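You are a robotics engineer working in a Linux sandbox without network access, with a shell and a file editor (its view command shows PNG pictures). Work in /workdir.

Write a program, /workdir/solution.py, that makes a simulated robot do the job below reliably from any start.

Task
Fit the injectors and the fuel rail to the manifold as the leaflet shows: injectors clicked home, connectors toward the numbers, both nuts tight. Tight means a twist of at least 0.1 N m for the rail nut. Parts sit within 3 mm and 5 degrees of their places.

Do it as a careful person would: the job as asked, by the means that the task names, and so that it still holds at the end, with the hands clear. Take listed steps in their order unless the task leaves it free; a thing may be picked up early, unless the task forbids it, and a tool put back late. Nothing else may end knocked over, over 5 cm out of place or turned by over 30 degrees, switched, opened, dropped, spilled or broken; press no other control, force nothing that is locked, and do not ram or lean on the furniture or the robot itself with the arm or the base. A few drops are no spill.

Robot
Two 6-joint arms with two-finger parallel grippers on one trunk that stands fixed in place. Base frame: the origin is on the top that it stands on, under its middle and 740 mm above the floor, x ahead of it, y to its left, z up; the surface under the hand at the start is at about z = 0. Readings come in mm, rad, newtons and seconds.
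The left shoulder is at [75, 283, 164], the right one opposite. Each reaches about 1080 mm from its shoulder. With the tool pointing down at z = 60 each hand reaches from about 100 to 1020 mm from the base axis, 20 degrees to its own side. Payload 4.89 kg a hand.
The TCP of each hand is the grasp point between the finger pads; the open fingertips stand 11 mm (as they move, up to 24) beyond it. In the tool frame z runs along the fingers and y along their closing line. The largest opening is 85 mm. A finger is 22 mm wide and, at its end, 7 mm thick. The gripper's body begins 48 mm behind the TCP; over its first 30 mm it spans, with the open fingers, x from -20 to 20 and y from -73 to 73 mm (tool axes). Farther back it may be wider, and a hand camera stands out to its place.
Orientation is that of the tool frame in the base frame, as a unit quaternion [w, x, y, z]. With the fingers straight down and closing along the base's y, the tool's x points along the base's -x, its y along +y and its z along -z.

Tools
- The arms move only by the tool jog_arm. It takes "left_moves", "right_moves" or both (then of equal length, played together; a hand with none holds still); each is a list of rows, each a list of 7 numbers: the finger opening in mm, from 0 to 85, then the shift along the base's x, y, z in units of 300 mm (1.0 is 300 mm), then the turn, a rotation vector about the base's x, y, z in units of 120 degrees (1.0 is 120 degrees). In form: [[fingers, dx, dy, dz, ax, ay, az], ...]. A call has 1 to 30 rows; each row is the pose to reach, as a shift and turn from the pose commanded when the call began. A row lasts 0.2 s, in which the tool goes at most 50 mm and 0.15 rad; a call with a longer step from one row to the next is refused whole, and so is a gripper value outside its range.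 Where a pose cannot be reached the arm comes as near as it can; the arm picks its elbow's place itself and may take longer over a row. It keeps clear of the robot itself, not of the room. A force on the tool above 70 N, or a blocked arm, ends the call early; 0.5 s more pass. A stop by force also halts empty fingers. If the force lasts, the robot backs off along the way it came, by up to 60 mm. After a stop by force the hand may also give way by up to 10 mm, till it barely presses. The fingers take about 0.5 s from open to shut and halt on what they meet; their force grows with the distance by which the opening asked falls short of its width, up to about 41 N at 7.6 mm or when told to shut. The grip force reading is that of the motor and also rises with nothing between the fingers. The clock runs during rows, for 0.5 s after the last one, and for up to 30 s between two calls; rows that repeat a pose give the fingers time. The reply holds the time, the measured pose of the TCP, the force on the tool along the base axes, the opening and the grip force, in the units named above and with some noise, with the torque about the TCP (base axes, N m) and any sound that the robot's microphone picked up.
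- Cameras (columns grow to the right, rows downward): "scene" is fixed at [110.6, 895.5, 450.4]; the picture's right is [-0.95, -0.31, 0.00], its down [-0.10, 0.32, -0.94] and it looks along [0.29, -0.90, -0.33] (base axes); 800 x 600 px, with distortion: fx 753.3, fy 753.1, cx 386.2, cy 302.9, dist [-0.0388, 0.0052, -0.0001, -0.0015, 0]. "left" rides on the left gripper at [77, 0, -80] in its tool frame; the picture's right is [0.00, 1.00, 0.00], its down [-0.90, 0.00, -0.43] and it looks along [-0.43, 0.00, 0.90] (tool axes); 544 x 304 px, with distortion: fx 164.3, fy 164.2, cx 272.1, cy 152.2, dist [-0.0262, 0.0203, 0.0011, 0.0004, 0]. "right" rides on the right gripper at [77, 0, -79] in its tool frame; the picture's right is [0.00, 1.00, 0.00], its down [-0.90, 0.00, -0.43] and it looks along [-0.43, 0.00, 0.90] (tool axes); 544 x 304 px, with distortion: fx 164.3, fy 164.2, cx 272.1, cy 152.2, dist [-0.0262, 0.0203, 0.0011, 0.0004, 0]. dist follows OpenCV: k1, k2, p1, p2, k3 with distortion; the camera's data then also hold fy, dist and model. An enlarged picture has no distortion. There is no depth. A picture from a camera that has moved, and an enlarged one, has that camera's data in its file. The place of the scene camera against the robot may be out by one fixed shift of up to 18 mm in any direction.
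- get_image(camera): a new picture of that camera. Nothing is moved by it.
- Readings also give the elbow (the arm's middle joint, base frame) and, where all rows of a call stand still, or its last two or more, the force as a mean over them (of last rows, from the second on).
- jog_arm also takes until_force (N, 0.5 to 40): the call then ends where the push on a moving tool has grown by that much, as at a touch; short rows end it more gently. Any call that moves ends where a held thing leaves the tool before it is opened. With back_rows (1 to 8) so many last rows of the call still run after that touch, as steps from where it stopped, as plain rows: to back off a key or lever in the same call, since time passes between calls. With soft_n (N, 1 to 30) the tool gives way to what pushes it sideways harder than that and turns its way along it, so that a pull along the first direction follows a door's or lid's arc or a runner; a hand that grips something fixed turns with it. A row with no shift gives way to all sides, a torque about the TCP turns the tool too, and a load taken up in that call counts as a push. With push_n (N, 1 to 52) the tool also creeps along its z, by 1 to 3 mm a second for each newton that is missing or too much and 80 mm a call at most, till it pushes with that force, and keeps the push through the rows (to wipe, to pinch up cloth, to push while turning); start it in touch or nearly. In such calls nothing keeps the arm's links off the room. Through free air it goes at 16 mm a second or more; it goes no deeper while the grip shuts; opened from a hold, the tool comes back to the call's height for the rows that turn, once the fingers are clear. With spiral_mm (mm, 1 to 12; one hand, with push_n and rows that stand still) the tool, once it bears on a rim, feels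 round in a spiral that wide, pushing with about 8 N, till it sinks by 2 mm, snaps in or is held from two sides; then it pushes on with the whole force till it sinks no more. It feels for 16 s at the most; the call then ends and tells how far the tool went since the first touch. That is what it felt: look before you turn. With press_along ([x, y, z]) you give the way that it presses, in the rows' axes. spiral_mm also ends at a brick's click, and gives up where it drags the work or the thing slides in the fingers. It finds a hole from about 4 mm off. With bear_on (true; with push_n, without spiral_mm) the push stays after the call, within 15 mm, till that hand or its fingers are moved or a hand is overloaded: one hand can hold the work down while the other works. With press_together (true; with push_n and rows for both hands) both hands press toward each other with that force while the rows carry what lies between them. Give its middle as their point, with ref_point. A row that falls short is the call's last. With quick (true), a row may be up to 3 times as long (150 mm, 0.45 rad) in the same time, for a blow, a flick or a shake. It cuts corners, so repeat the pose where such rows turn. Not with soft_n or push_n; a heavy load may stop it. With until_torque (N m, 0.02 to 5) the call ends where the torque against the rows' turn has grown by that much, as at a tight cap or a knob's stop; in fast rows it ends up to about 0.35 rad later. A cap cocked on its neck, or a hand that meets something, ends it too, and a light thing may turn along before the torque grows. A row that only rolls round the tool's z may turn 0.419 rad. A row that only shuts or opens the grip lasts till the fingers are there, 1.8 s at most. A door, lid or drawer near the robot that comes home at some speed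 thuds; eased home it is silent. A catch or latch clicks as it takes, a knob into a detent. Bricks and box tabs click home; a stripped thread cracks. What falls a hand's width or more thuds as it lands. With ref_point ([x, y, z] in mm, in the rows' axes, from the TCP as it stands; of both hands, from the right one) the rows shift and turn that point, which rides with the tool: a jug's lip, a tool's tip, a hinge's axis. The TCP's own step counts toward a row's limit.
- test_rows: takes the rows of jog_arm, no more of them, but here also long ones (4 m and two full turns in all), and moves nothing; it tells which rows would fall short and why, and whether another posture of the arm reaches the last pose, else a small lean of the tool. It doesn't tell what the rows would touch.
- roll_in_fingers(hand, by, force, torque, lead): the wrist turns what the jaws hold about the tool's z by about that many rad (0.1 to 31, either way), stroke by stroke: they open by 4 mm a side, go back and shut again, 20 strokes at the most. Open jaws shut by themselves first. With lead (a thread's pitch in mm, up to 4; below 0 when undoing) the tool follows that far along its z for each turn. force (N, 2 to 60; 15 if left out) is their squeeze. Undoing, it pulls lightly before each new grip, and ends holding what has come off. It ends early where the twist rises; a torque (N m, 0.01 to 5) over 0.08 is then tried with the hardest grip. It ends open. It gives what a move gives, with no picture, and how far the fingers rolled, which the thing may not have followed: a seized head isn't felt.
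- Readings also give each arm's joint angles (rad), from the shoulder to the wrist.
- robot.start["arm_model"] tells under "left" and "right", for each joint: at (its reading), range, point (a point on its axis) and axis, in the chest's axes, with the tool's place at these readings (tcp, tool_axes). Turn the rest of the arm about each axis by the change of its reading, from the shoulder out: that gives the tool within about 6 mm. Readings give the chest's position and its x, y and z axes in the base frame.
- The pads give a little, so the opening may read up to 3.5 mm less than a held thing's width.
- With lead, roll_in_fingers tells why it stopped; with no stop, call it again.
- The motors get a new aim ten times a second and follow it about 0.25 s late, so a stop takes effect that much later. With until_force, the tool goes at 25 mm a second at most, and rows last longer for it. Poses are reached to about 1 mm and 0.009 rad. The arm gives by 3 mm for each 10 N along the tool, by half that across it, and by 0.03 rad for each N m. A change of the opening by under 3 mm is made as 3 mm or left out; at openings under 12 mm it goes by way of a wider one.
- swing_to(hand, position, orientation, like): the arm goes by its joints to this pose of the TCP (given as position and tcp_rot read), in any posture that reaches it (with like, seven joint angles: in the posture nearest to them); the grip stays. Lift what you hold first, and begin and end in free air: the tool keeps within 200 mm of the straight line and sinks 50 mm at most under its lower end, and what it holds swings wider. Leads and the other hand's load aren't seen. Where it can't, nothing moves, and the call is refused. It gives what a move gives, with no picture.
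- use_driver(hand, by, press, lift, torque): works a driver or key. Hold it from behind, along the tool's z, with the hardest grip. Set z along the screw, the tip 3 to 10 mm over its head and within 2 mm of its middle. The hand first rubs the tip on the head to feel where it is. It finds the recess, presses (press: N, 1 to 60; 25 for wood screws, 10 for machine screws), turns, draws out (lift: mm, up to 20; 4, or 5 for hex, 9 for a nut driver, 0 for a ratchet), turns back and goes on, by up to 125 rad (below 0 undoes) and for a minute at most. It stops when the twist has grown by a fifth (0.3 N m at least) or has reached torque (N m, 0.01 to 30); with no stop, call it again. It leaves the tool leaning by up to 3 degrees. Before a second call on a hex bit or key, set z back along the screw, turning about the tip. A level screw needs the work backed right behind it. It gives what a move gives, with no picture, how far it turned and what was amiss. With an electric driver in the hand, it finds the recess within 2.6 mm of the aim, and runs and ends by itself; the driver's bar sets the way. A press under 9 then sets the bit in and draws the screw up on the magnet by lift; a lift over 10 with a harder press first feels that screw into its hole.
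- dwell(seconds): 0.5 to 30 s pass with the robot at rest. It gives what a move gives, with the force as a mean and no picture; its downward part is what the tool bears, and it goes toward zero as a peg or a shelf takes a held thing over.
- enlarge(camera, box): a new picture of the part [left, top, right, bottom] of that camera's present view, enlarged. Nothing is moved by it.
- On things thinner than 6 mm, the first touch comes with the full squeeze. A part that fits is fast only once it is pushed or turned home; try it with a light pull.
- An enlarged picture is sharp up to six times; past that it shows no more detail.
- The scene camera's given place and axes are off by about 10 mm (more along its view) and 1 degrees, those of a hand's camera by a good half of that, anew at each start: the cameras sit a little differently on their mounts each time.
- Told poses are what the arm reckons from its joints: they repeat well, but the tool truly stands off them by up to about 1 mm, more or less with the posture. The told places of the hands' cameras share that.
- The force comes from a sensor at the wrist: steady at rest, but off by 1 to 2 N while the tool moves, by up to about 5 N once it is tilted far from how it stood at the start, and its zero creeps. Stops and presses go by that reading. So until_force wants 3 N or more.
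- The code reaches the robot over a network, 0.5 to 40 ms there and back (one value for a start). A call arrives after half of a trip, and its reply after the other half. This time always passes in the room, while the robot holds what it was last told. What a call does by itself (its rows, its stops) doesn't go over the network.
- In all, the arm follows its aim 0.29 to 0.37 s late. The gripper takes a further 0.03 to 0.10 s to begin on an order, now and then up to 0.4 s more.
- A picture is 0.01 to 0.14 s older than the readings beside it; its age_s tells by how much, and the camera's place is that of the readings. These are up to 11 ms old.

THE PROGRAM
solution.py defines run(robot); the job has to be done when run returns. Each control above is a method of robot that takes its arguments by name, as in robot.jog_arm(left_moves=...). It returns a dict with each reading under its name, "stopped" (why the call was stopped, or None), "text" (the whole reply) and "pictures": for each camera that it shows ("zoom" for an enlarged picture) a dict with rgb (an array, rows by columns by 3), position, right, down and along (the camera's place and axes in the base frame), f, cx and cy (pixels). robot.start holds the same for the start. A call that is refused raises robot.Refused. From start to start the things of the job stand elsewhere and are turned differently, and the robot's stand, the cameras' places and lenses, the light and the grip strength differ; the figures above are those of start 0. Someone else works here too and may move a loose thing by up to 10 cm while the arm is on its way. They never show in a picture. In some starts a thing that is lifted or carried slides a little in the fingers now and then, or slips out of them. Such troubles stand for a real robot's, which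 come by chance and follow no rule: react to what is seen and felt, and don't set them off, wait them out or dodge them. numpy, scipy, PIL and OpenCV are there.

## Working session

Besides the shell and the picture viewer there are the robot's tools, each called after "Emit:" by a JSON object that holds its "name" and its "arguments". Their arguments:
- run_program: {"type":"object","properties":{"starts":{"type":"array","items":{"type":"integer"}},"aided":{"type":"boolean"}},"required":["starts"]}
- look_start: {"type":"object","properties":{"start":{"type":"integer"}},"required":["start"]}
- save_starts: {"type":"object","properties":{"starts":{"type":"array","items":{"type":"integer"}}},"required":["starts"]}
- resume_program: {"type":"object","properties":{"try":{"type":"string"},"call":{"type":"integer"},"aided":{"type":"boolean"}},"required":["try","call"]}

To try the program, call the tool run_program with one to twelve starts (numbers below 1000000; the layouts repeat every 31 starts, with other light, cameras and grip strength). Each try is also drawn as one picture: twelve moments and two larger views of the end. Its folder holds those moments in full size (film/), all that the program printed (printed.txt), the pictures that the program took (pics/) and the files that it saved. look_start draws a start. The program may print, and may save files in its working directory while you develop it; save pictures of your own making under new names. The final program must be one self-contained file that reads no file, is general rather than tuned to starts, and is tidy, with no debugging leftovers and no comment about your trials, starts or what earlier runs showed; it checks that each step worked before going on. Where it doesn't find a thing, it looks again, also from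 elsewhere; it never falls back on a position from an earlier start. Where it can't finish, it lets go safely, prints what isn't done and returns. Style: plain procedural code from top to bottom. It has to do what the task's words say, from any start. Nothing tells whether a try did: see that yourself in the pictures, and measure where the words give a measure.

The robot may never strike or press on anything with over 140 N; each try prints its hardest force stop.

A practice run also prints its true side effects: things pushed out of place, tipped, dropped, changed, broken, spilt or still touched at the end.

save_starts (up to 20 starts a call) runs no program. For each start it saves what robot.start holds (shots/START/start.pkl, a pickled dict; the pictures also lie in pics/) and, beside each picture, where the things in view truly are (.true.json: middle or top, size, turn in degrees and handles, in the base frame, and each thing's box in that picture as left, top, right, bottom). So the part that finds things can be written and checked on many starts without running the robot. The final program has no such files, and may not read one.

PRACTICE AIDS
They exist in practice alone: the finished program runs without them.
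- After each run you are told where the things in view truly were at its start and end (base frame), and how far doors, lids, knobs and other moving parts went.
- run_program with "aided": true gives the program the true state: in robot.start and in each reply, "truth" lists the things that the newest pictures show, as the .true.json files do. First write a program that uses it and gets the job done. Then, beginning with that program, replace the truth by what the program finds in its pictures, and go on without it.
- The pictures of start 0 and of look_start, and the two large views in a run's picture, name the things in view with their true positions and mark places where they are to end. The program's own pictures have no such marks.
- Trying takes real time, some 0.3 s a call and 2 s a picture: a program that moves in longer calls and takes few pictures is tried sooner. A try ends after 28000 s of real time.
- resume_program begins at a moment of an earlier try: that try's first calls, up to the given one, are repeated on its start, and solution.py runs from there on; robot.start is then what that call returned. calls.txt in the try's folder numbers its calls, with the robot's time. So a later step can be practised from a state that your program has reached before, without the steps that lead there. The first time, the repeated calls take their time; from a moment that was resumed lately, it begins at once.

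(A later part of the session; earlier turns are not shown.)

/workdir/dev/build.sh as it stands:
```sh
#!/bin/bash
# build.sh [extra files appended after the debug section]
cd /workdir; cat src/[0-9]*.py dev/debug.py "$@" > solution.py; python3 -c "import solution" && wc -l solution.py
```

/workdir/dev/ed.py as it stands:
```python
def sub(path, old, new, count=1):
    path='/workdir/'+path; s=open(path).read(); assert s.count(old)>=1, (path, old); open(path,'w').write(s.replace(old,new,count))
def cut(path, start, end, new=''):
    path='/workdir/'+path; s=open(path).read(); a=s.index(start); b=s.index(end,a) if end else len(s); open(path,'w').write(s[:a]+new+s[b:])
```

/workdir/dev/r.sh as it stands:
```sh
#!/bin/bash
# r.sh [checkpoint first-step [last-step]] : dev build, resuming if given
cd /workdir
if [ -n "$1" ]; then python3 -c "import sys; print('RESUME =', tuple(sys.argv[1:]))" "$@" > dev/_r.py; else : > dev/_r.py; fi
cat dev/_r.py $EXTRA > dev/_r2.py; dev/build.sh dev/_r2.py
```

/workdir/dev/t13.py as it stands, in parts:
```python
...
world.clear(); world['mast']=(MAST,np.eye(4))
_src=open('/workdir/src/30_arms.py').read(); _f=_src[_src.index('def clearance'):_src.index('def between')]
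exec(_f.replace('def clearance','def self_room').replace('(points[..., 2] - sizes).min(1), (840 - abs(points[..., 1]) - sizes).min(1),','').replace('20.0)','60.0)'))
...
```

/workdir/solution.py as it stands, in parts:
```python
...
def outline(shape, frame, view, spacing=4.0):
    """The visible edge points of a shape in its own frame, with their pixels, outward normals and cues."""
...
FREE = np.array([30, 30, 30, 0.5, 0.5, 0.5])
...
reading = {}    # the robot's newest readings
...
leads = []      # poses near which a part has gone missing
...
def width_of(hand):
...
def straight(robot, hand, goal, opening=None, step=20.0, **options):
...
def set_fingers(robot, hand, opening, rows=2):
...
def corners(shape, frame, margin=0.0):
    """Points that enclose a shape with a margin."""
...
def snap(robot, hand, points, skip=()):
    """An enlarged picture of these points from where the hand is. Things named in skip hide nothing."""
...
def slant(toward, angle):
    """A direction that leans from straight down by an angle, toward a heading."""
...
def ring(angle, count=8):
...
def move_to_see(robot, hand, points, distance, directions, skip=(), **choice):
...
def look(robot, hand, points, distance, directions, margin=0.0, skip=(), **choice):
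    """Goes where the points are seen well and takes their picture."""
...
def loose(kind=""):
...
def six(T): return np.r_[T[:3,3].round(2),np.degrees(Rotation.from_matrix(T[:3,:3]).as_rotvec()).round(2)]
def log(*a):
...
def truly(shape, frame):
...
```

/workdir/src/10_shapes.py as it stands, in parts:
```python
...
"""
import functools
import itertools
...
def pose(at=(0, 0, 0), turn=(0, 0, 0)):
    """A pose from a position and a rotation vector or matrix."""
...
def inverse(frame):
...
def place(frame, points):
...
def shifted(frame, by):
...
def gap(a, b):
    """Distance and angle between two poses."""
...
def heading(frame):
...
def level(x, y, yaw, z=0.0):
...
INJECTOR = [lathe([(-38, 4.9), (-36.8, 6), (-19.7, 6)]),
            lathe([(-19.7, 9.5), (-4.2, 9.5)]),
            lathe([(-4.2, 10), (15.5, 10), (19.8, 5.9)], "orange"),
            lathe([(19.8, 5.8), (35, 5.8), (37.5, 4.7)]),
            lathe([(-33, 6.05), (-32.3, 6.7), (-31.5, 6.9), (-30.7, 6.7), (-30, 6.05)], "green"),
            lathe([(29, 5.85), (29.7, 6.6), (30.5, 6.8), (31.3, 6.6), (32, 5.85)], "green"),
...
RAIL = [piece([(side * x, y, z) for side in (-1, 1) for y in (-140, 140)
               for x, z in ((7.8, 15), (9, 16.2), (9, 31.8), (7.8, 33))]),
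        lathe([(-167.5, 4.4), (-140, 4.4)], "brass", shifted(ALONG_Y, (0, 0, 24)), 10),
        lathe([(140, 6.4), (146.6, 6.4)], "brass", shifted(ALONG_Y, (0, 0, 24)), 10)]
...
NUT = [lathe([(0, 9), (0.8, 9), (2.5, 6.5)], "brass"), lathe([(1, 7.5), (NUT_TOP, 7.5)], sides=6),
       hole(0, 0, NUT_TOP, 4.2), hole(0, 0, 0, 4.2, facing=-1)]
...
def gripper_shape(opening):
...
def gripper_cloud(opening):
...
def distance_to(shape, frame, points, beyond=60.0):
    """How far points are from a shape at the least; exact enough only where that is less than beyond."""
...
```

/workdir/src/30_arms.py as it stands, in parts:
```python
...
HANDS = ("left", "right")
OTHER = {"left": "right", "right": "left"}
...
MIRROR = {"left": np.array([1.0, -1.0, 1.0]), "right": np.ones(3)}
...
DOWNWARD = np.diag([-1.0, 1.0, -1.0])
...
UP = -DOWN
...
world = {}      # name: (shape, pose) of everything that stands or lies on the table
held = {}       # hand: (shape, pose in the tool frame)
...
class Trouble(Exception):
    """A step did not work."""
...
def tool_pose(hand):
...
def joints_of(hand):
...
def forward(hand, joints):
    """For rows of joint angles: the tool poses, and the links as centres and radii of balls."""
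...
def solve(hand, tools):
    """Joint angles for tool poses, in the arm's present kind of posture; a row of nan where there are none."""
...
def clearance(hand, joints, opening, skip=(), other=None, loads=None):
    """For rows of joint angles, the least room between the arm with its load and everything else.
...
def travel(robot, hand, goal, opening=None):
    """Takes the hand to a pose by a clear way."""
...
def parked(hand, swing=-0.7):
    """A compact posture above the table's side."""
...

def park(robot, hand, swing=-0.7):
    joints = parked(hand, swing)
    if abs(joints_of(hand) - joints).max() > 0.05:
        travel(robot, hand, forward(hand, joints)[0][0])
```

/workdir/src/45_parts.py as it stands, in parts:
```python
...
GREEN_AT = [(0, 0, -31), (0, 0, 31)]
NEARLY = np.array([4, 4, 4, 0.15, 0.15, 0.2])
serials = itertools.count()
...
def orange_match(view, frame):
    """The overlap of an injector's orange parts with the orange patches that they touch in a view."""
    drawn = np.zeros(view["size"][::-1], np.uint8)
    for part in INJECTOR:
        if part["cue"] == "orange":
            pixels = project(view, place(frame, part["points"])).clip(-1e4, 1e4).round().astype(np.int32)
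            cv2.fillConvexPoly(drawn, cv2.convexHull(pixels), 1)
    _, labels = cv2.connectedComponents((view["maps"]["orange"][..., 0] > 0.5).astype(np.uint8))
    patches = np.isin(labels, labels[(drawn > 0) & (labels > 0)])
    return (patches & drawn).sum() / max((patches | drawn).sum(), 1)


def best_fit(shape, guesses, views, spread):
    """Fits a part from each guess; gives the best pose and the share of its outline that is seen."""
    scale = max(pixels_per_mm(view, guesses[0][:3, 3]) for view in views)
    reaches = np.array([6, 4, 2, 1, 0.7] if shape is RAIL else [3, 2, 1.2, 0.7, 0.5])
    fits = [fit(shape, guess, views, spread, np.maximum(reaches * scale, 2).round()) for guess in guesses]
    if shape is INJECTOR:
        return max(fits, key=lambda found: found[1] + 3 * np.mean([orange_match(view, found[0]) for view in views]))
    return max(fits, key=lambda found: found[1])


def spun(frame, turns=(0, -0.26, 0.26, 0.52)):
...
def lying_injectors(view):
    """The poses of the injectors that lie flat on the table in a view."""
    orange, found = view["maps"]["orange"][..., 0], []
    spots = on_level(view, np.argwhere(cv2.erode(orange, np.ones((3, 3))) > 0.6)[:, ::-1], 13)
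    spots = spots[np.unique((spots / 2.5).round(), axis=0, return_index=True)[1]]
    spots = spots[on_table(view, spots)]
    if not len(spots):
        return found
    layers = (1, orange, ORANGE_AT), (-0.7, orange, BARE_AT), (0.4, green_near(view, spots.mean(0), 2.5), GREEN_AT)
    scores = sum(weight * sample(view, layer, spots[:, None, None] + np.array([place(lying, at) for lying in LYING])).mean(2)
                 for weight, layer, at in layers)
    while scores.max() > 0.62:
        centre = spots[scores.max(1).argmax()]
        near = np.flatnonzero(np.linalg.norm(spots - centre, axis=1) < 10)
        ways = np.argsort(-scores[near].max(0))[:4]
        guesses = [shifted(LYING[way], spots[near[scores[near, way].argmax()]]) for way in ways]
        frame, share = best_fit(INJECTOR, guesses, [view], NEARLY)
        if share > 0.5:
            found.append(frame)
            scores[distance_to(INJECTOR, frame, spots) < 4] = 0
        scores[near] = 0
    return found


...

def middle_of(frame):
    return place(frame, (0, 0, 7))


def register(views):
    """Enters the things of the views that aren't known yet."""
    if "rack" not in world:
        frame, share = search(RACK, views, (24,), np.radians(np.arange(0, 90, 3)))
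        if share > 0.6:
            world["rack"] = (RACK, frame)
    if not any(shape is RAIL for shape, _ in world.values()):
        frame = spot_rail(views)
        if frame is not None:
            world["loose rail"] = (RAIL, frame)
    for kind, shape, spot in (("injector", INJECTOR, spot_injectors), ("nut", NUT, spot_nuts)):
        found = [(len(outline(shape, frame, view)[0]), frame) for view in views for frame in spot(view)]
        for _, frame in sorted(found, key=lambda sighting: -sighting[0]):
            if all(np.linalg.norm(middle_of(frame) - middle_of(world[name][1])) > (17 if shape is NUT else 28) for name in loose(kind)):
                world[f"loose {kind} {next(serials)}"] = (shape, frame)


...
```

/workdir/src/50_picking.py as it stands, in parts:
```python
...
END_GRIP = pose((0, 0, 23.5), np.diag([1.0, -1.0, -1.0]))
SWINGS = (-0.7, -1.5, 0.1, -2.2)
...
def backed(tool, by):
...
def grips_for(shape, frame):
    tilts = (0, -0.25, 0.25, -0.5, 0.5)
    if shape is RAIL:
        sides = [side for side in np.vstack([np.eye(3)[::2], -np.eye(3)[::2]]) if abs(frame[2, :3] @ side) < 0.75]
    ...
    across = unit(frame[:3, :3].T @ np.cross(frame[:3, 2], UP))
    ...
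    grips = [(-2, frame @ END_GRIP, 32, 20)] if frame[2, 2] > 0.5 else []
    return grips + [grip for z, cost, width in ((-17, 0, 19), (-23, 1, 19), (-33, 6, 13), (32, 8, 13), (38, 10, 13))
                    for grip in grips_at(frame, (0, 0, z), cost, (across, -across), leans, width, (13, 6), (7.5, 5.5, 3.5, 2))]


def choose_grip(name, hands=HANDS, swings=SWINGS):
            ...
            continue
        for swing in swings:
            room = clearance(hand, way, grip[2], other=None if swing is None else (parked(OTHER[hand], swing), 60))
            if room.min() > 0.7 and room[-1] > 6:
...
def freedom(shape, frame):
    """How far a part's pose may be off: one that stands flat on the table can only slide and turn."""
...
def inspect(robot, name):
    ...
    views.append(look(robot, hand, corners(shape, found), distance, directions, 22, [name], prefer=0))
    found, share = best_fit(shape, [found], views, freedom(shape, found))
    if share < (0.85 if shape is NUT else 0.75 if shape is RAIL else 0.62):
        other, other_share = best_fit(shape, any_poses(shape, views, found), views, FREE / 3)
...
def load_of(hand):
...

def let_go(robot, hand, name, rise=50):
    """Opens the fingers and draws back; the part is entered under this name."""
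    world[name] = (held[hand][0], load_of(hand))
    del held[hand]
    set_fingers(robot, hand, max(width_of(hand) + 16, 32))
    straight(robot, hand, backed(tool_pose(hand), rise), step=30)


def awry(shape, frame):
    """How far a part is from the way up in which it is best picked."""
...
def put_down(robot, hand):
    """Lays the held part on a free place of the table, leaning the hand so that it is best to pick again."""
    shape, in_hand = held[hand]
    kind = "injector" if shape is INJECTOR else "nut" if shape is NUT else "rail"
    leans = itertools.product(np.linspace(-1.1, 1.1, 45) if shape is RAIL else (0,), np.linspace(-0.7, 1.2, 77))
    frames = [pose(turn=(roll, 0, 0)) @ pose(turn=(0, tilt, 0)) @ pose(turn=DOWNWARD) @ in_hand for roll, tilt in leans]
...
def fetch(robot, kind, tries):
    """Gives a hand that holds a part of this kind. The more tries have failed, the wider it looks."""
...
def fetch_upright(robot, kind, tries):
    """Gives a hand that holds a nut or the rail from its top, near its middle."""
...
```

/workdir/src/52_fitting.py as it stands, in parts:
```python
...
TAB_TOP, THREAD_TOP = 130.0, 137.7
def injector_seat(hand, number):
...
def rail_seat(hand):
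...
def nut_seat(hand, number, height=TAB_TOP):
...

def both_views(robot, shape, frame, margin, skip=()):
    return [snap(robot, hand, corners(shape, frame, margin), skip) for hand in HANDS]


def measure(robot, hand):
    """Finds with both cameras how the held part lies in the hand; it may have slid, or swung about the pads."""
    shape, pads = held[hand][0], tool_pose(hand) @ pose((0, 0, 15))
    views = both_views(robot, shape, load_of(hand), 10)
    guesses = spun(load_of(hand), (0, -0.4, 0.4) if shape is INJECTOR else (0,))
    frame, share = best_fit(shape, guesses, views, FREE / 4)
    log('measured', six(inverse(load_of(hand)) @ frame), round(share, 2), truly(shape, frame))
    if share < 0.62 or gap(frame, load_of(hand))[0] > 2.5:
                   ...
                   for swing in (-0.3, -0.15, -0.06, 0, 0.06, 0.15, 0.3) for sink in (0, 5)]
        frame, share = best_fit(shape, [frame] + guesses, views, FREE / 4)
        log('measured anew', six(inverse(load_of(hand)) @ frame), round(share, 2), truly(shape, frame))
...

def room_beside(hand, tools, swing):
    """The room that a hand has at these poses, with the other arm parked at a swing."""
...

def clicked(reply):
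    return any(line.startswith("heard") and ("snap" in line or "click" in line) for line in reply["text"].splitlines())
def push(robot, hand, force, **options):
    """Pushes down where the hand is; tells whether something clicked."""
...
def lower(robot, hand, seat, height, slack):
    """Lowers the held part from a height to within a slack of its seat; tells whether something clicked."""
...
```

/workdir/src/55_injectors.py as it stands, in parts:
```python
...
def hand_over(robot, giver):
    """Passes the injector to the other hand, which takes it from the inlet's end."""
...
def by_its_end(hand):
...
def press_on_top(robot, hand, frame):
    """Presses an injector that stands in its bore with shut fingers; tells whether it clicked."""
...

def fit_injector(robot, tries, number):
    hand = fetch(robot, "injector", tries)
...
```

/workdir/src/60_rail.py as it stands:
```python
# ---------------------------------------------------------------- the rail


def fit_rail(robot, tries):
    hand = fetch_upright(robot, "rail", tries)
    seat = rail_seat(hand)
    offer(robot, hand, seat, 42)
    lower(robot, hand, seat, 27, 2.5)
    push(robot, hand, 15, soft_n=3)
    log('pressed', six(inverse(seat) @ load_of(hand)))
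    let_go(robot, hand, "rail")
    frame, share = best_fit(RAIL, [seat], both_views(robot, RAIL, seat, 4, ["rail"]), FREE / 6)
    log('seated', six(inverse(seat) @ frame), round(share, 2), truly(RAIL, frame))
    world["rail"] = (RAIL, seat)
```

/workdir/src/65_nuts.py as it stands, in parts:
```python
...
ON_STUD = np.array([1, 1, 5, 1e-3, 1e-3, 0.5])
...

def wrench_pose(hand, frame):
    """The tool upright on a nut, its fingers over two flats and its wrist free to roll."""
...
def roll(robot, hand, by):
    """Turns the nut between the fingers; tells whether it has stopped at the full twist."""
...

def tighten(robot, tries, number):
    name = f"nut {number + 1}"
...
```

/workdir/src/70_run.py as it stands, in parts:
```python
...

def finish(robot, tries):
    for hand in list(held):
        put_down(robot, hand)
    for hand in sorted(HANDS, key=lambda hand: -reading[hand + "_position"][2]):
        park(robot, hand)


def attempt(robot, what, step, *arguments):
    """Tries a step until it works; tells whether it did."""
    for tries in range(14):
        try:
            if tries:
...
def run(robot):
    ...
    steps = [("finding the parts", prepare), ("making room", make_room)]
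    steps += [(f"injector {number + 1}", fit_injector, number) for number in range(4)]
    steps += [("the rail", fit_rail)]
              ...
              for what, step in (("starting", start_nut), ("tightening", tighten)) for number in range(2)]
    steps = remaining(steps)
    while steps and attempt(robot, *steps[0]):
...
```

```bash
cd /workdir && python3 - <<'E'
exec(open('dev/ed.py').read())
P='src/30_arms.py'
cut(P,'def park(robot','',  '''def withdraw(robot, hand):
    """Takes a hand to its own side of the table's middle."""
    tools = np.array([level(240, -160 * MIRROR[hand][1], yaw, 240) @ pose(turn=DOWNWARD) for yaw in np.arange(8) * np.pi / 4])
    costs = np.nan_to_num(np.linalg.norm(solve(hand, tools) - joints_of(hand), axis=1), nan=99)
    travel(robot, hand, tools[costs.argmin()])


def park(robot, hand, swing=-0.7):
    joints = parked(hand, swing)
    if abs(joints_of(hand) - joints).max() > 0.05:
        try:
            travel(robot, hand, forward(hand, joints)[0][0])
        except Trouble:
            withdraw(robot, OTHER[hand])
            travel(robot, hand, forward(hand, joints)[0][0])
''')
P='src/45_parts.py'
sub(P,'''    """The overlap of an injector's orange parts with the orange patches that they touch in a view."""''','''    """How well an injector's orange parts match the orange patches that they touch in a view, from 0 to 2."""''')
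sub(P,'''    patches = np.isin(labels, labels[(drawn > 0) & (labels > 0)])
    return (patches & drawn).sum() / max((patches | drawn).sum(), 1)''','''    seen = np.isin(labels, labels[(drawn > 0) & (labels > 0)])
    return (seen & drawn).sum() * (1 / max((seen | drawn).sum(), 1) + 1 / max(seen.sum(), 1))''')
sub(P,'found[1] + 3 * np.mean','found[1] + 1.5 * np.mean')
sub(P,'NEARLY = ','ALL_ROUND = np.arange(12) * np.pi / 6\nNEARLY = ')
P='src/50_picking.py'
sub(P,'''    found, share = best_fit(shape, [found], views, freedom(shape, found))
    if share <''','''    found, share = best_fit(shape, spun(found, ALL_ROUND if shape is INJECTOR else (0,)), views, freedom(shape, found))
    if share <''')
sub(P,'''        for swing in swings:
            room =''','''        if shape is INJECTOR and grip[0] >= 0:
            cost += 6 * (distance_to(gripper_shape(32), frame @ END_GRIP, place(grip[1], gripper_cloud(19)), 5).min() < 3)
        for swing in swings:
            room =''')
sub(P,'(32, 8, 13), (38, 10, 13))','(32, 3, 13), (38, 5, 13))')
P='src/52_fitting.py'
cut(P,'def both_views','def measure','''def both_views(robot, shape, frame, margin, skip=()):
    """Pictures of a part from those hands that see it."""
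    views = [snap(robot, hand, corners(shape, frame, margin), skip) for hand in HANDS
             if np.linalg.norm(tool_pose(hand)[:3, 3] - frame[:3, 3]) < 400]
    views = [view for view in views if len(outline(shape, frame, view)[0]) > 12]
    if not views:
        raise Trouble("no camera sees the part")
    return views


''')
sub(P,'''        frame, share = best_fit(shape, [frame] + guesses, views, FREE / 4)''','''        guesses += spun(frame, ALL_ROUND if shape is INJECTOR else (0,))
        frame, share = best_fit(shape, guesses, views, FREE / 4)''')
cut(P,'def room_beside','def clicked','''def room_beside(hand, tools, other_joints):
    """The room that a hand has at these poses, with the other arm in a posture."""
    joints = solve(hand, tools)
    if np.isnan(joints).any():
        return -np.inf
    return clearance(hand, joints, 30, set(world) - {"mast", "leaflet"}, (other_joints, 60), {}).min()


def give_way(robot, hand, tools):
    """Parks the other arm, unless it stands high and leaves room for these poses of a hand."""
    other = OTHER[hand]
    if tool_pose(other)[2, 3] < 250 or room_beside(hand, tools, joints_of(other)) < 18:
        park(robot, other, max(SWINGS, key=lambda swing: room_beside(hand, tools, parked(other, swing))))


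def offer(robot, hand, seat, height):
    """Holds the part over its seat, where the other hand's camera watches it if it can get there."""
    shape, tool = held[hand][0], seat @ inverse(held[hand][1])
    give_way(robot, hand, [tool, shifted(tool, UP * height)])
    travel(robot, hand, shifted(tool, UP * height))
    directions = [slant(-MIRROR[hand][1] * toward, angle) for angle in (1.0, 0.8) for toward in (1.0, 0.7, 1.3, 0.4, 1.7, 2.1, 2.5)]
    for distance in (300, 360) if shape is RAIL else (220, 300):
        with contextlib.suppress(Trouble):
            move_to_see(robot, OTHER[hand], corners(shape, load_of(hand), 4), distance, directions)
            break
    measure(robot, hand)


def check_seated(robot, name, seat, reach, angle):
    """Looks whether a part sits in its seat; one that doesn't counts as loose again."""
    shape = world[name][0]
    frame, share = best_fit(shape, [seat], both_views(robot, shape, seat, 4, [name]), FREE / 4)
    log('seated', six(inverse(seat) @ frame), round(share, 2), truly(shape, frame))
    world[name] = (shape, seat)
    far, turned = gap(frame, seat)
    if share < 0.45 or far > reach or turned > angle:
        give_up(name)


def give_up(name):
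    shape, frame = world.pop(name)
    world[loose_name(shape)] = (shape, frame)
    raise Trouble(f"the {name} doesn't sit right")


''')
sub('src/10_shapes.py','import functools','import contextlib\nimport functools')
sub('src/45_parts.py','def middle_of','''def loose_name(shape):
    return f"loose {'injector' if shape is INJECTOR else 'nut' if shape is NUT else 'rail'} {next(serials)}"


def middle_of''')
sub('src/45_parts.py','world["loose rail"] =','world[loose_name(RAIL)] =')
sub('src/45_parts.py','world[f"loose {kind} {next(serials)}"] =','world[loose_name(shape)] =')
sub('src/50_picking.py','''    kind = "injector" if shape is INJECTOR else "nut" if shape is NUT else "rail"
''','')
sub('src/50_picking.py','f"loose {kind} {next(serials)}"','loose_name(shape)')
cut('src/55_injectors.py','def fit_injector','','''def fit_injector(robot, tries):
    """Fits an injector to the free bore that is nearest to the hand's own side."""
    hand = fetch(robot, "injector", tries)
    if not by_its_end(hand):
        hand = hand_over(robot, hand)
    free = [number for number in range(4) if f"injector {number + 1}" not in world]
    number = min(free, key=lambda number: MIRROR[hand][1] * injector_seat(hand, number)[1, 3])
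    seat, name = injector_seat(hand, number), f"injector {number + 1}"
    offer(robot, hand, seat, 45)
    home = lower(robot, hand, seat, 26, 4)
    if not home and abs(heading(inverse(seat) @ measure(robot, hand))) > 0.055:
        raise Trouble("the injector has turned in the hand")
    for force in (18, 28, 38):
        if not home and load_of(hand)[2, 3] > seat[2, 3] - 3:
            home = push(robot, hand, force, soft_n=3)
    log('pressed', home, six(inverse(seat) @ load_of(hand)))
    let_go(robot, hand, name)
    if not (home or press_on_top(robot, hand, seat)):
        give_up(name)
    check_seated(robot, name, seat, 2.8, 0.07)


''')
cut('src/60_rail.py','    frame, share =','','''    check_seated(robot, "rail", seat, 4.5, 0.08)


''')
P='src/70_run.py'
sub(P,'fit_injector, number) for','fit_injector) for')
E
sed -n 1,30p src/65_nuts.py >/dev/null; dev/r.sh; python3 dev/names.py solution.py
```

```text
1868 solution.py
undefined set()
unused {'__getattr__', 'tr', '__init__'}
```

```bash
cd /workdir && python3 - <<'E'
exec(open('dev/ed.py').read())
P='src/52_fitting.py'
cut(P,'def check_seated','def clicked','''def check_seated(robot, name, seat, reach, angle):
    """Looks whether a part that was let go sits in its seat; if so, it no longer counts as loose."""
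    shape = world[name][0]
    frame, share = best_fit(shape, [seat], both_views(robot, shape, seat, 4, [name]), FREE / 4)
    log('seated', six(inverse(seat) @ frame), round(share, 2), truly(shape, frame))
    far, turned = gap(frame, seat)
    if share < 0.45 or far > reach or turned > angle:
        raise Trouble("the part doesn't sit right")
    del world[name]


''')
P='src/50_picking.py'
cut(P,'def let_go','def awry','''def let_go(robot, hand, name, rise=50):
    """Opens the fingers and draws back; the part is entered under this name."""
    world[name] = (held[hand][0], load_of(hand))
    del held[hand]
    set_fingers(robot, hand, max(width_of(hand) + 16, 32))
    straight(robot, hand, backed(tool_pose(hand), rise), step=30)


''')
P='src/55_injectors.py'
sub(P,'''seat, name = injector_seat(hand, number), f"injector {number + 1}"''','''seat, name = injector_seat(hand, number), loose_name(INJECTOR)''')
sub(P,'''        give_up(name)
    check_seated(robot, name, seat, 2.8, 0.07)
''','''        raise Trouble("the injector doesn't click")
    check_seated(robot, name, seat, 2.8, 0.07)
    world[f"injector {number + 1}"] = (INJECTOR, seat)
''')
P='src/60_rail.py'
sub(P,'''    seat = rail_seat(hand)''','''    seat, name = rail_seat(hand), loose_name(RAIL)''')
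cut(P,'    let_go(','','''    let_go(robot, hand, name)
    check_seated(robot, name, seat, 4.5, 0.08)
    world["rail"] = (RAIL, seat)


''')
P='src/65_nuts.py'
cut(P,'ON_STUD','def wrench_pose','''ON_STUD = np.array([0.25, 0.25, 5, 1e-3, 1e-3, 0.5])


def set_on_stud(robot, hand, number):
    """Lowers the held nut over a stud, down to its thread."""
    seats = np.array(spun(nut_seat(hand, number, THREAD_TOP), np.arange(24) * np.pi / 12))
    tools = seats @ inverse(held[hand][1])
    # The other hand should look through the gap between the fingers.
    costs = abs(solve(hand, tools)[:, 5]) + 4 * abs(tools[:, :3, 1] @ slant(-MIRROR[hand][1], np.pi / 2))
    seat = seats[np.nan_to_num(costs, nan=99).argmin()]
    offer(robot, hand, seat, 28)
    lower(robot, hand, seat, 14, 3)
    let_go(robot, hand, f"nut {number + 1}", 40)


''')
cut(P,'def tighten','','''def see_nut(robot, hand, number):
    """Looks at a stud from just above; gives the pose of the nut on it."""
    name = f"nut {number + 1}"
    travel(robot, hand, backed(wrench_pose(hand, world[name][1]), 35), 26)
    view = snap(robot, hand, corners(*world[name], 8), [name])
    guesses = [guess for height in (TAB_TOP, 133, 136, 139) for guess in spun(nut_seat(hand, number, height))]
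    frame, share = best_fit(NUT, guesses, [view], ON_STUD)
    log('nut', six(inverse(guesses[0]) @ frame), round(share, 2), truly(NUT, frame))
    if share < 0.5:
        leads.append(world.pop(name)[1])
        raise Trouble("the nut isn't on its stud")
    world[name] = (NUT, frame)
    return frame


def fit_nut(robot, tries, number):
    name = f"nut {number + 1}"
    if name not in world:
        set_on_stud(robot, fetch_upright(robot, "nut", tries), number)
    hand = HANDS[(number + tries // 3) % 2]
    give_way(robot, hand, spun(wrench_pose(hand, world[name][1]), np.arange(-2.5, 2.6, 0.5)))
    tight = False
    for _ in range(7):
        frame = see_nut(robot, hand, number)
        if tight and frame[2, 3] < TAB_TOP + 1.5:
            return
        tool = wrench_pose(hand, frame)
        straight(robot, hand, backed(tool, 20))
        straight(robot, hand, tool, step=5, until_force=8)
        if tight:
            # It is tight above its seat, so it has not found its thread.
            roll(robot, hand, -2 * np.pi)
        tight = roll(robot, hand, 19) and roll(robot, hand, 3)
        straight(robot, hand, backed(tool_pose(hand), 35))
    raise Trouble("the nut doesn't get tight")


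''')
P='src/70_run.py'
cut(P,'''    steps += [(f"injector''','    steps = remaining','''    steps += [(f"the {rank} injector", fit_injector) for rank in ("first", "second", "third", "fourth")]
    steps += [("the rail", fit_rail), ("the first nut", fit_nut, 0), ("the second nut", fit_nut, 1),
              ("trying the first nut again", fit_nut, 0)]
''')
cut(P,'def finish','def attempt','''def finish(robot, tries):
    """Leaves both hands empty and high above the table, the left one where it sees the work."""
    for hand in list(held):
        put_down(robot, hand)
    for hand in sorted(HANDS, key=lambda hand: reading[hand + "_position"][2]):
        park(robot, hand)
    if "manifold" in world and not tries:
        look(robot, "left", corners(*world["manifold"]), 380, [slant(0, 0.35)] + ring(0.35), 15, list(world))


''')
E
dev/r.sh; python3 dev/names.py solution.py
```

```text
1870 solution.py
undefined set()
unused {'tr', '__getattr__', '__init__'}
```

```bash
cd /workdir && python3 - <<'E'
exec(open('dev/ed.py').read())
P='src/70_run.py'
cut(P,'def finish','def attempt','''def look_over(robot, tries):
    """Looks at the whole work from in front."""
    hand = HANDS[tries % 2]
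    park(robot, OTHER[hand])
    directions = [slant(toward, angle) for angle in (0.6, 0.35) for toward in (0, -0.6, 0.6, -1.2, 1.2)]
    move_to_see(robot, hand, corners(*world["rail"]), 360, directions, ["rail"])
    for name in [name for name in world if name.startswith(("injector", "rail", "nut"))]:
        shape, seat = world[name]
        frame, share = best_fit(shape, [seat], [snap(robot, hand, corners(shape, seat, 6), [name])], FREE / 30)
        log('last', name, six(inverse(seat) @ frame), round(share, 2), truly(shape, frame))
        if share < 0.35:
            raise Trouble(f"the {name} isn't seen in its place")


def finish(robot, tries):
    """Leaves both hands empty and high above the table."""
    for hand in list(held):
        put_down(robot, hand)
    for hand in HANDS:
        if tool_pose(hand)[2, 3] < 250:
            park(robot, hand)


''')
sub(P,'''fit_nut, 0)]
''','''fit_nut, 0), ("the last look", look_over)]
''')
E
dev/r.sh
```

```text
1883 solution.py
```

Emit:
{"name": "run_program", "arguments": {"starts": [10,6,7,9,11,12,13,14,15,16,17,18], "aided": true}}

```text
start 10: the program ran to its end; ended at 916 s after 331 calls; force stops 0; side effects: none; picture: runs/023_start10/film.png
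truly, at the start (base frame, mm): fuel rail middle [255.0, -202.0, 17.0], turned 37.0 degrees; orange injector middle [481.0, 251.0, 9.0], turned 151.0 degrees; orange injector middle [291.0, 149.0, 14.0], turned 160.0 degrees; orange injector middle [232.0, 555.0, 9.0], turned 74.0 degrees; orange injector middle [451.0, 423.0, 9.0], turned 138.0 degrees; rail nut middle [133.0, 2.0, 7.0], turned 21.0 degrees; rail nut middle [576.0, -210.0, 7.0], turned -138.0 degrees; fuel rail leaflet middle [657.0, 93.0, 133.0], turned -96.0 degrees
truly, at the end (base frame, mm): fuel rail middle [354.0, 119.0, 113.0], turned -90.0 degrees; orange injector middle [328.0, 92.0, 72.0], turned -90.0 degrees; orange injector middle [328.0, 16.0, 72.0], turned -90.0 degrees; orange injector middle [328.0, 244.0, 72.0], turned -90.0 degrees; orange injector middle [328.0, 168.0, 72.0], turned -91.0 degrees; rail nut middle [371.0, 206.0, 137.0], turned -52.0 degrees; rail nut middle [371.0, 54.0, 137.0], turned -49.0 degrees
Done.

start 6: the program ran to its end; ended at 991 s after 348 calls; force stops 0; side effects: none; picture: runs/023_start6/film.png
truly, at the start (base frame, mm): fuel rail middle [374.0, -423.0, 17.0], turned -83.0 degrees; orange injector middle [57.0, 274.0, 9.0], turned 126.0 degrees; orange injector middle [388.0, -125.0, 9.0], turned -48.0 degrees; orange injector middle [243.0, 298.0, 9.0], turned -103.0 degrees; orange injector middle [286.0, 364.0, 9.0], turned 26.0 degrees; rail nut middle [166.0, -376.0, 7.0], turned -107.0 degrees; rail nut middle [204.0, -334.0, 7.0], turned -168.0 degrees
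truly, at the end (base frame, mm): fuel rail middle [254.0, -81.0, 113.0], turned -90.0 degrees; orange injector middle [228.0, -32.0, 72.0], turned -89.0 degrees; orange injector middle [228.0, 44.0, 72.0], turned -90.0 degrees; orange injector middle [228.0, -184.0, 72.0], turned -90.0 degrees; orange injector middle [228.0, -108.0, 72.0], turned -90.0 degrees; rail nut middle [271.0, -146.0, 137.0], turned -109.0 degrees; rail nut middle [271.0, 6.0, 137.0], turned 131.0 degrees
the second injector: the part has moved
the fourth injector: the loose injector 1 isn't where it was
Done.

start 7: the program ran to its end; ended at 898 s after 334 calls; force stops 0; side effects: none; picture: runs/023_start7/film.png
truly, at the start (base frame, mm): fuel rail middle [239.0, -259.0, 17.0], turned -153.0 degrees; orange injector middle [200.0, 288.0, 9.0], turned 85.0 degrees; orange injector middle [359.0, 294.0, 17.0], turned 70.0 degrees; orange injector middle [259.0, 322.0, 9.0], turned 139.0 degrees; orange injector middle [212.0, 365.0, 9.0], turned 48.0 degrees; rail nut middle [473.0, 84.0, 7.0], turned -108.0 degrees; rail nut middle [224.0, 80.0, 7.0], turned 41.0 degrees; fuel rail leaflet middle [634.0, 112.0, 133.0], turned -80.0 degrees
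truly, at the end (base frame, mm): fuel rail middle [354.0, 119.0, 113.0], turned -90.0 degrees; orange injector middle [328.0, 244.0, 72.0], turned -91.0 degrees; orange injector middle [328.0, 16.0, 72.0], turned -90.0 degrees; orange injector middle [328.0, 92.0, 72.0], turned -91.0 degrees; orange injector middle [328.0, 168.0, 72.0], turned -90.0 degrees; rail nut middle [371.0, 54.0, 137.0], turned 131.0 degrees; rail nut middle [371.0, 206.0, 137.0], turned 129.0 degrees; fuel rail leaflet middle [634.0, 112.0, 133.0], turned -80.0 degrees
the last look: the nut 2 isn't seen in its place
Done.

start 9: the program ran to its end; ended at 1341 s after 495 calls; force stops 0; side effects: none; picture: runs/023_start9/film.png
truly, at the start (base frame, mm): fuel rail middle [256.0, -248.0, 17.0], turned 47.0 degrees; orange injector middle [241.0, 457.0, 9.0], turned -102.0 degrees; orange injector middle [244.0, -15.0, 12.0], turned 164.0 degrees; orange injector middle [432.0, 168.0, 9.0], turned 136.0 degrees; orange injector middle [475.0, 317.0, 9.0], turned 90.0 degrees; rail nut middle [202.0, 70.0, 7.0], turned 97.0 degrees; rail nut middle [455.0, -91.0, 7.0], turned -154.0 degrees; fuel rail leaflet middle [602.0, 30.0, 133.0], turned -94.0 degrees
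truly, at the end (base frame, mm): fuel rail middle [304.0, 19.0, 113.0], turned -90.0 degrees; orange injector middle [278.0, 68.0, 72.0], turned -89.0 degrees; orange injector middle [278.0, 144.0, 72.0], turned -90.0 degrees; orange injector middle [278.0, -84.0, 72.0], turned -90.0 degrees; orange injector middle [278.0, -8.0, 72.0], turned -90.0 degrees; rail nut middle [321.0, 106.0, 137.0], turned 7.0 degrees; rail nut middle [321.0, -46.0, 137.0], turned -53.0 degrees
the rail: the part doesn't sit right
the rail: the rail had to be laid down to be gripped anew
the rail: the left hand stopped short: None
the rail: the rail had to be laid down to be gripped anew
the rail: the rail had to be laid down to be gripped anew
the rail: the rail had to be laid down to be gripped anew
the rail: there is no room to grip the loose rail 17
the rail: the rail had to be laid down to be gripped anew
the rail: there is no room to grip the loose rail 19
the rail: the rail had to be laid down to be gripped anew
Done.

start 11: the program ran to its end; ended at 962 s after 352 calls; force stops 0; side effects: none; picture: runs/023_start11/film.png
truly, at the start (base frame, mm): fuel rail middle [381.0, -275.0, 17.0], turned -122.0 degrees; orange injector middle [262.0, 280.0, 17.0], turned 105.0 degrees; orange injector middle [77.0, 239.0, 9.0], turned -118.0 degrees; orange injector middle [394.0, 272.0, 16.0], turned -9.0 degrees; orange injector middle [163.0, 220.0, 9.0], turned 163.0 degrees; rail nut middle [228.0, 172.0, 7.0], turned 36.0 degrees; rail nut middle [162.0, 126.0, 7.0], turned -122.0 degrees; fuel rail leaflet middle [599.0, 196.0, 133.0], turned -94.0 degrees
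truly, at the end (base frame, mm): fuel rail middle [304.0, 119.0, 113.0], turned -90.0 degrees; orange injector middle [278.0, 168.0, 72.0], turned -90.0 degrees; orange injector middle [278.0, 92.0, 72.0], turned -90.0 degrees; orange injector middle [278.0, 16.0, 72.0], turned -90.0 degrees; orange injector middle [278.0, 244.0, 72.0], turned -90.0 degrees; rail nut middle [321.0, 54.0, 137.0], turned 8.0 degrees; rail nut middle [321.0, 206.0, 137.0], turned -52.0 degrees
the first nut: the left hand stopped short: stopped in row 9 (left hand): the force on the tool changed by as much as was asked; the commanded pose now lies on the row's line, as far along as the tool got
the second nut: the right hand stopped short: stopped in row 8 (right hand): the force on the tool changed by as much as was asked; the commanded pose now lies on the row's line, as far along as the tool got
Done.

start 12: the program ran to its end; ended at 1069 s after 374 calls; force stops 0; side effects: none; picture: runs/023_start12/film.png
truly, at the start (base frame, mm): fuel rail middle [421.0, -344.0, 17.0], turned 150.0 degrees; orange injector middle [288.0, 398.0, 9.0], turned -108.0 degrees; orange injector middle [205.0, 300.0, 9.0], turned 41.0 degrees; orange injector middle [235.0, 110.0, 9.0], turned -18.0 degrees; orange injector middle [452.0, 108.0, 11.0], turned 58.0 degrees; rail nut middle [311.0, -149.0, 7.0], turned -84.0 degrees; rail nut middle [475.0, 47.0, 7.0], turned 150.0 degrees; fuel rail leaflet middle [649.0, 181.0, 133.0], turned -96.0 degrees
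truly, at the end (base frame, mm): fuel rail middle [353.0, 19.0, 113.0], turned -90.0 degrees; orange injector middle [328.0, -84.0, 72.0], turned -90.0 degrees; orange injector middle [328.0, 68.0, 72.0], turned -90.0 degrees; orange injector middle [328.0, 144.0, 72.0], turned -90.0 degrees; orange injector middle [328.0, -8.0, 72.0], turned -89.0 degrees; rail nut middle [371.0, -46.0, 137.0], turned 69.0 degrees; rail nut middle [371.0, 106.0, 137.0], turned -171.0 degrees
the second injector: the part has moved
the third injector: the injector can't be passed on as it is held
the second nut: the right hand stopped short: stopped in row 11 (right hand): the force on the tool changed by as much as was asked; the commanded pose now lies on the row's line, as far along as the tool got
Done.

start 13: the program ran to its end; ended at 1100 s after 401 calls; force stops 0; side effects: none; picture: runs/023_start13/film.png
truly, at the start (base frame, mm): fuel rail middle [248.0, -252.0, 17.0], turned -15.0 degrees; orange injector middle [341.0, 577.0, 9.0], turned -78.0 degrees; orange injector middle [471.0, 319.0, 9.0], turned 135.0 degrees; orange injector middle [214.0, 486.0, 9.0], turned -52.0 degrees; orange injector middle [262.0, 191.0, 9.0], turned 20.0 degrees; rail nut middle [210.0, 319.0, 7.0], turned -123.0 degrees; rail nut middle [433.0, -89.0, 7.0], turned 62.0 degrees; fuel rail leaflet middle [647.0, 242.0, 133.0], turned -95.0 degrees
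truly, at the end (base frame, mm): fuel rail middle [354.0, 119.0, 113.0], turned -90.0 degrees; orange injector middle [328.0, 92.0, 72.0], turned -91.0 degrees; orange injector middle [328.0, 244.0, 72.0], turned -91.0 degrees; orange injector middle [328.0, 16.0, 72.0], turned -90.0 degrees; orange injector middle [328.0, 168.0, 72.0], turned -91.0 degrees; rail nut middle [371.0, 206.0, 137.0], turned -112.0 degrees; rail nut middle [371.0, 54.0, 137.0], turned 129.0 degrees
the first injector: the loose injector 1 isn't gripped
the third injector: the part has slipped out of the left hand
the third injector: the part has slipped out of the left hand
the fourth injector: the loose injector 4 isn't where it was
the fourth injector: the loose injector 1 isn't where it was
the rail: the part doesn't go in
Done.

start 14: the program ran to its end; ended at 1083 s after 374 calls; force stops 0; side effects: none; picture: runs/023_start14/film.png
truly, at the start (base frame, mm): fuel rail middle [277.0, -293.0, 17.0], turned -4.0 degrees; orange injector middle [455.0, 224.0, 9.0], turned -39.0 degrees; orange injector middle [154.0, 242.0, 9.0], turned 32.0 degrees; orange injector middle [359.0, 193.0, 17.0], turned 121.0 degrees; orange injector middle [211.0, 404.0, 9.0], turned 8.0 degrees; rail nut middle [407.0, -187.0, 7.0], turned 15.0 degrees; rail nut middle [490.0, -32.0, 7.0], turned 80.0 degrees; fuel rail leaflet middle [621.0, 56.0, 133.0], turned -90.0 degrees
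truly, at the end (base frame, mm): fuel rail middle [354.0, 19.0, 113.0], turned -90.0 degrees; orange injector middle [328.0, -8.0, 72.0], turned -90.0 degrees; orange injector middle [328.0, 144.0, 72.0], turned -90.0 degrees; orange injector middle [328.0, -84.0, 72.0], turned -90.0 degrees; orange injector middle [328.0, 68.0, 72.0], turned -90.0 degrees; rail nut middle [371.0, -46.0, 137.0], turned 133.0 degrees; rail nut middle [371.0, 106.0, 137.0], turned 132.0 degrees; fuel rail leaflet middle [621.0, 56.0, 133.0], turned -90.0 degrees
the first injector: the injector can't be passed on as it is held
the fourth injector: the part has slipped out of the right hand
Done.

start 15: the program ran to its end; ended at 1026 s after 363 calls; force stops 0; side effects: none; picture: runs/023_start15/film.png
truly, at the start (base frame, mm): fuel rail middle [256.0, -216.0, 17.0], turned -179.0 degrees; orange injector middle [426.0, 251.0, 9.0], turned 102.0 degrees; orange injector middle [392.0, 16.0, 15.0], turned 9.0 degrees; orange injector middle [440.0, 107.0, 9.0], turned -10.0 degrees; orange injector middle [450.0, -4.0, 9.0], turned -42.0 degrees; rail nut middle [128.0, -83.0, 7.0], turned -2.0 degrees; rail nut middle [169.0, -26.0, 7.0], turned -64.0 degrees; fuel rail leaflet middle [590.0, 112.0, 133.0], turned -90.0 degrees
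truly, at the end (base frame, mm): fuel rail middle [304.0, 19.0, 113.0], turned -90.0 degrees; orange injector middle [278.0, -84.0, 72.0], turned -90.0 degrees; orange injector middle [278.0, 68.0, 72.0], turned -90.0 degrees; orange injector middle [278.0, -8.0, 72.0], turned -90.0 degrees; orange injector middle [278.0, 144.0, 72.0], turned -90.0 degrees; rail nut middle [321.0, -46.0, 137.0], turned 10.0 degrees; rail nut middle [321.0, 106.0, 137.0], turned 8.0 degrees; fuel rail leaflet middle [590.0, 112.0, 133.0], turned -90.0 degrees
the first injector: there is no room to grip the loose injector 2
the second injector: the part has moved
the third injector: the injector can't be passed on as it is held
the fourth injector: the loose injector 1 isn't where it was
Done.

start 16: the program ran to its end; ended at 986 s after 348 calls; force stops 0; side effects: none; picture: runs/023_start16/film.png
truly, at the start (base frame, mm): fuel rail middle [430.0, -201.0, 17.0], turned 179.0 degrees; orange injector middle [257.0, 243.0, 9.0], turned 37.0 degrees; orange injector middle [228.0, 56.0, 9.0], turned 28.0 degrees; orange injector middle [202.0, 457.0, 9.0], turned 23.0 degrees; orange injector middle [260.0, 53.0, 9.0], turned 4.0 degrees; rail nut middle [233.0, -130.0, 7.0], turned 57.0 degrees; rail nut middle [351.0, -73.0, 7.0], turned 156.0 degrees; fuel rail leaflet middle [605.0, 235.0, 133.0], turned -101.0 degrees
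truly, at the end (base frame, mm): fuel rail middle [354.0, 119.0, 113.0], turned -90.0 degrees; orange injector middle [328.0, 168.0, 72.0], turned -91.0 degrees; orange injector middle [328.0, 16.0, 72.0], turned -91.0 degrees; orange injector middle [328.0, 92.0, 72.0], turned -90.0 degrees; orange injector middle [328.0, 244.0, 72.0], turned -91.0 degrees; rail nut middle [371.0, 54.0, 137.0], turned 130.0 degrees; rail nut middle [371.0, 206.0, 137.0], turned -170.0 degrees; fuel rail leaflet middle [618.0, 245.0, 133.0], turned -99.0 degrees
the fourth injector: the injector can't be passed on as it is held
Done.

start 17: the program ran to its end; ended at 1004 s after 339 calls; force stops 0; side effects: none; picture: runs/023_start17/film.png
truly, at the start (base frame, mm): fuel rail middle [155.0, -185.0, 17.0], turned 73.0 degrees; orange injector middle [451.0, -12.0, 9.0], turned -155.0 degrees; orange injector middle [146.0, 25.0, 9.0], turned -97.0 degrees; orange injector middle [465.0, 100.0, 9.0], turned -23.0 degrees; orange injector middle [213.0, 47.0, 9.0], turned 179.0 degrees; rail nut middle [350.0, -397.0, 7.0], turned -77.0 degrees; rail nut middle [263.0, -44.0, 7.0], turned -143.0 degrees; fuel rail leaflet middle [650.0, -26.0, 133.0], turned -91.0 degrees
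truly, at the end (base frame, mm): fuel rail middle [354.0, -30.0, 113.0], turned -90.0 degrees; orange injector middle [328.0, -134.0, 72.0], turned -90.0 degrees; orange injector middle [328.0, 94.0, 72.0], turned -91.0 degrees; orange injector middle [328.0, 18.0, 72.0], turned -91.0 degrees; orange injector middle [328.0, -58.0, 72.0], turned -90.0 degrees; rail nut middle [371.0, -96.0, 137.0], turned -109.0 degrees; rail nut middle [371.0, 56.0, 137.0], turned -49.0 degrees; fuel rail leaflet middle [650.0, -26.0, 133.0], turned -91.0 degrees
the third injector: the loose injector 4 isn't where it was
the third injector: the part has moved
Done.

start 18: the program ran to its end; ended at 1001 s after 372 calls; force stops 0; side effects: none; picture: runs/023_start18/film.png
truly, at the start (base frame, mm): fuel rail middle [400.0, -325.0, 17.0], turned -129.0 degrees; orange injector middle [348.0, 547.0, 9.0], turned 99.0 degrees; orange injector middle [95.0, 267.0, 9.0], turned -157.0 degrees; orange injector middle [445.0, 385.0, 9.0], turned 122.0 degrees; orange injector middle [114.0, 110.0, 9.0], turned -43.0 degrees; rail nut middle [423.0, 115.0, 7.0], turned -134.0 degrees; rail nut middle [388.0, -98.0, 7.0], turned -162.0 degrees
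truly, at the end (base frame, mm): fuel rail middle [304.0, 69.0, 113.0], turned -90.0 degrees; orange injector middle [278.0, 118.0, 72.0], turned -91.0 degrees; orange injector middle [278.0, 194.0, 72.0], turned -90.0 degrees; orange injector middle [278.0, 42.0, 72.0], turned -90.0 degrees; orange injector middle [278.0, -34.0, 72.0], turned -91.0 degrees; rail nut middle [321.0, 156.0, 137.0], turned -110.0 degrees; rail nut middle [321.0, 4.0, 137.0], turned -169.0 degrees
the first injector: the part isn't seen in the hand
the first injector: the part isn't seen in the hand
the first injector: the part isn't seen in the hand
Done.
```

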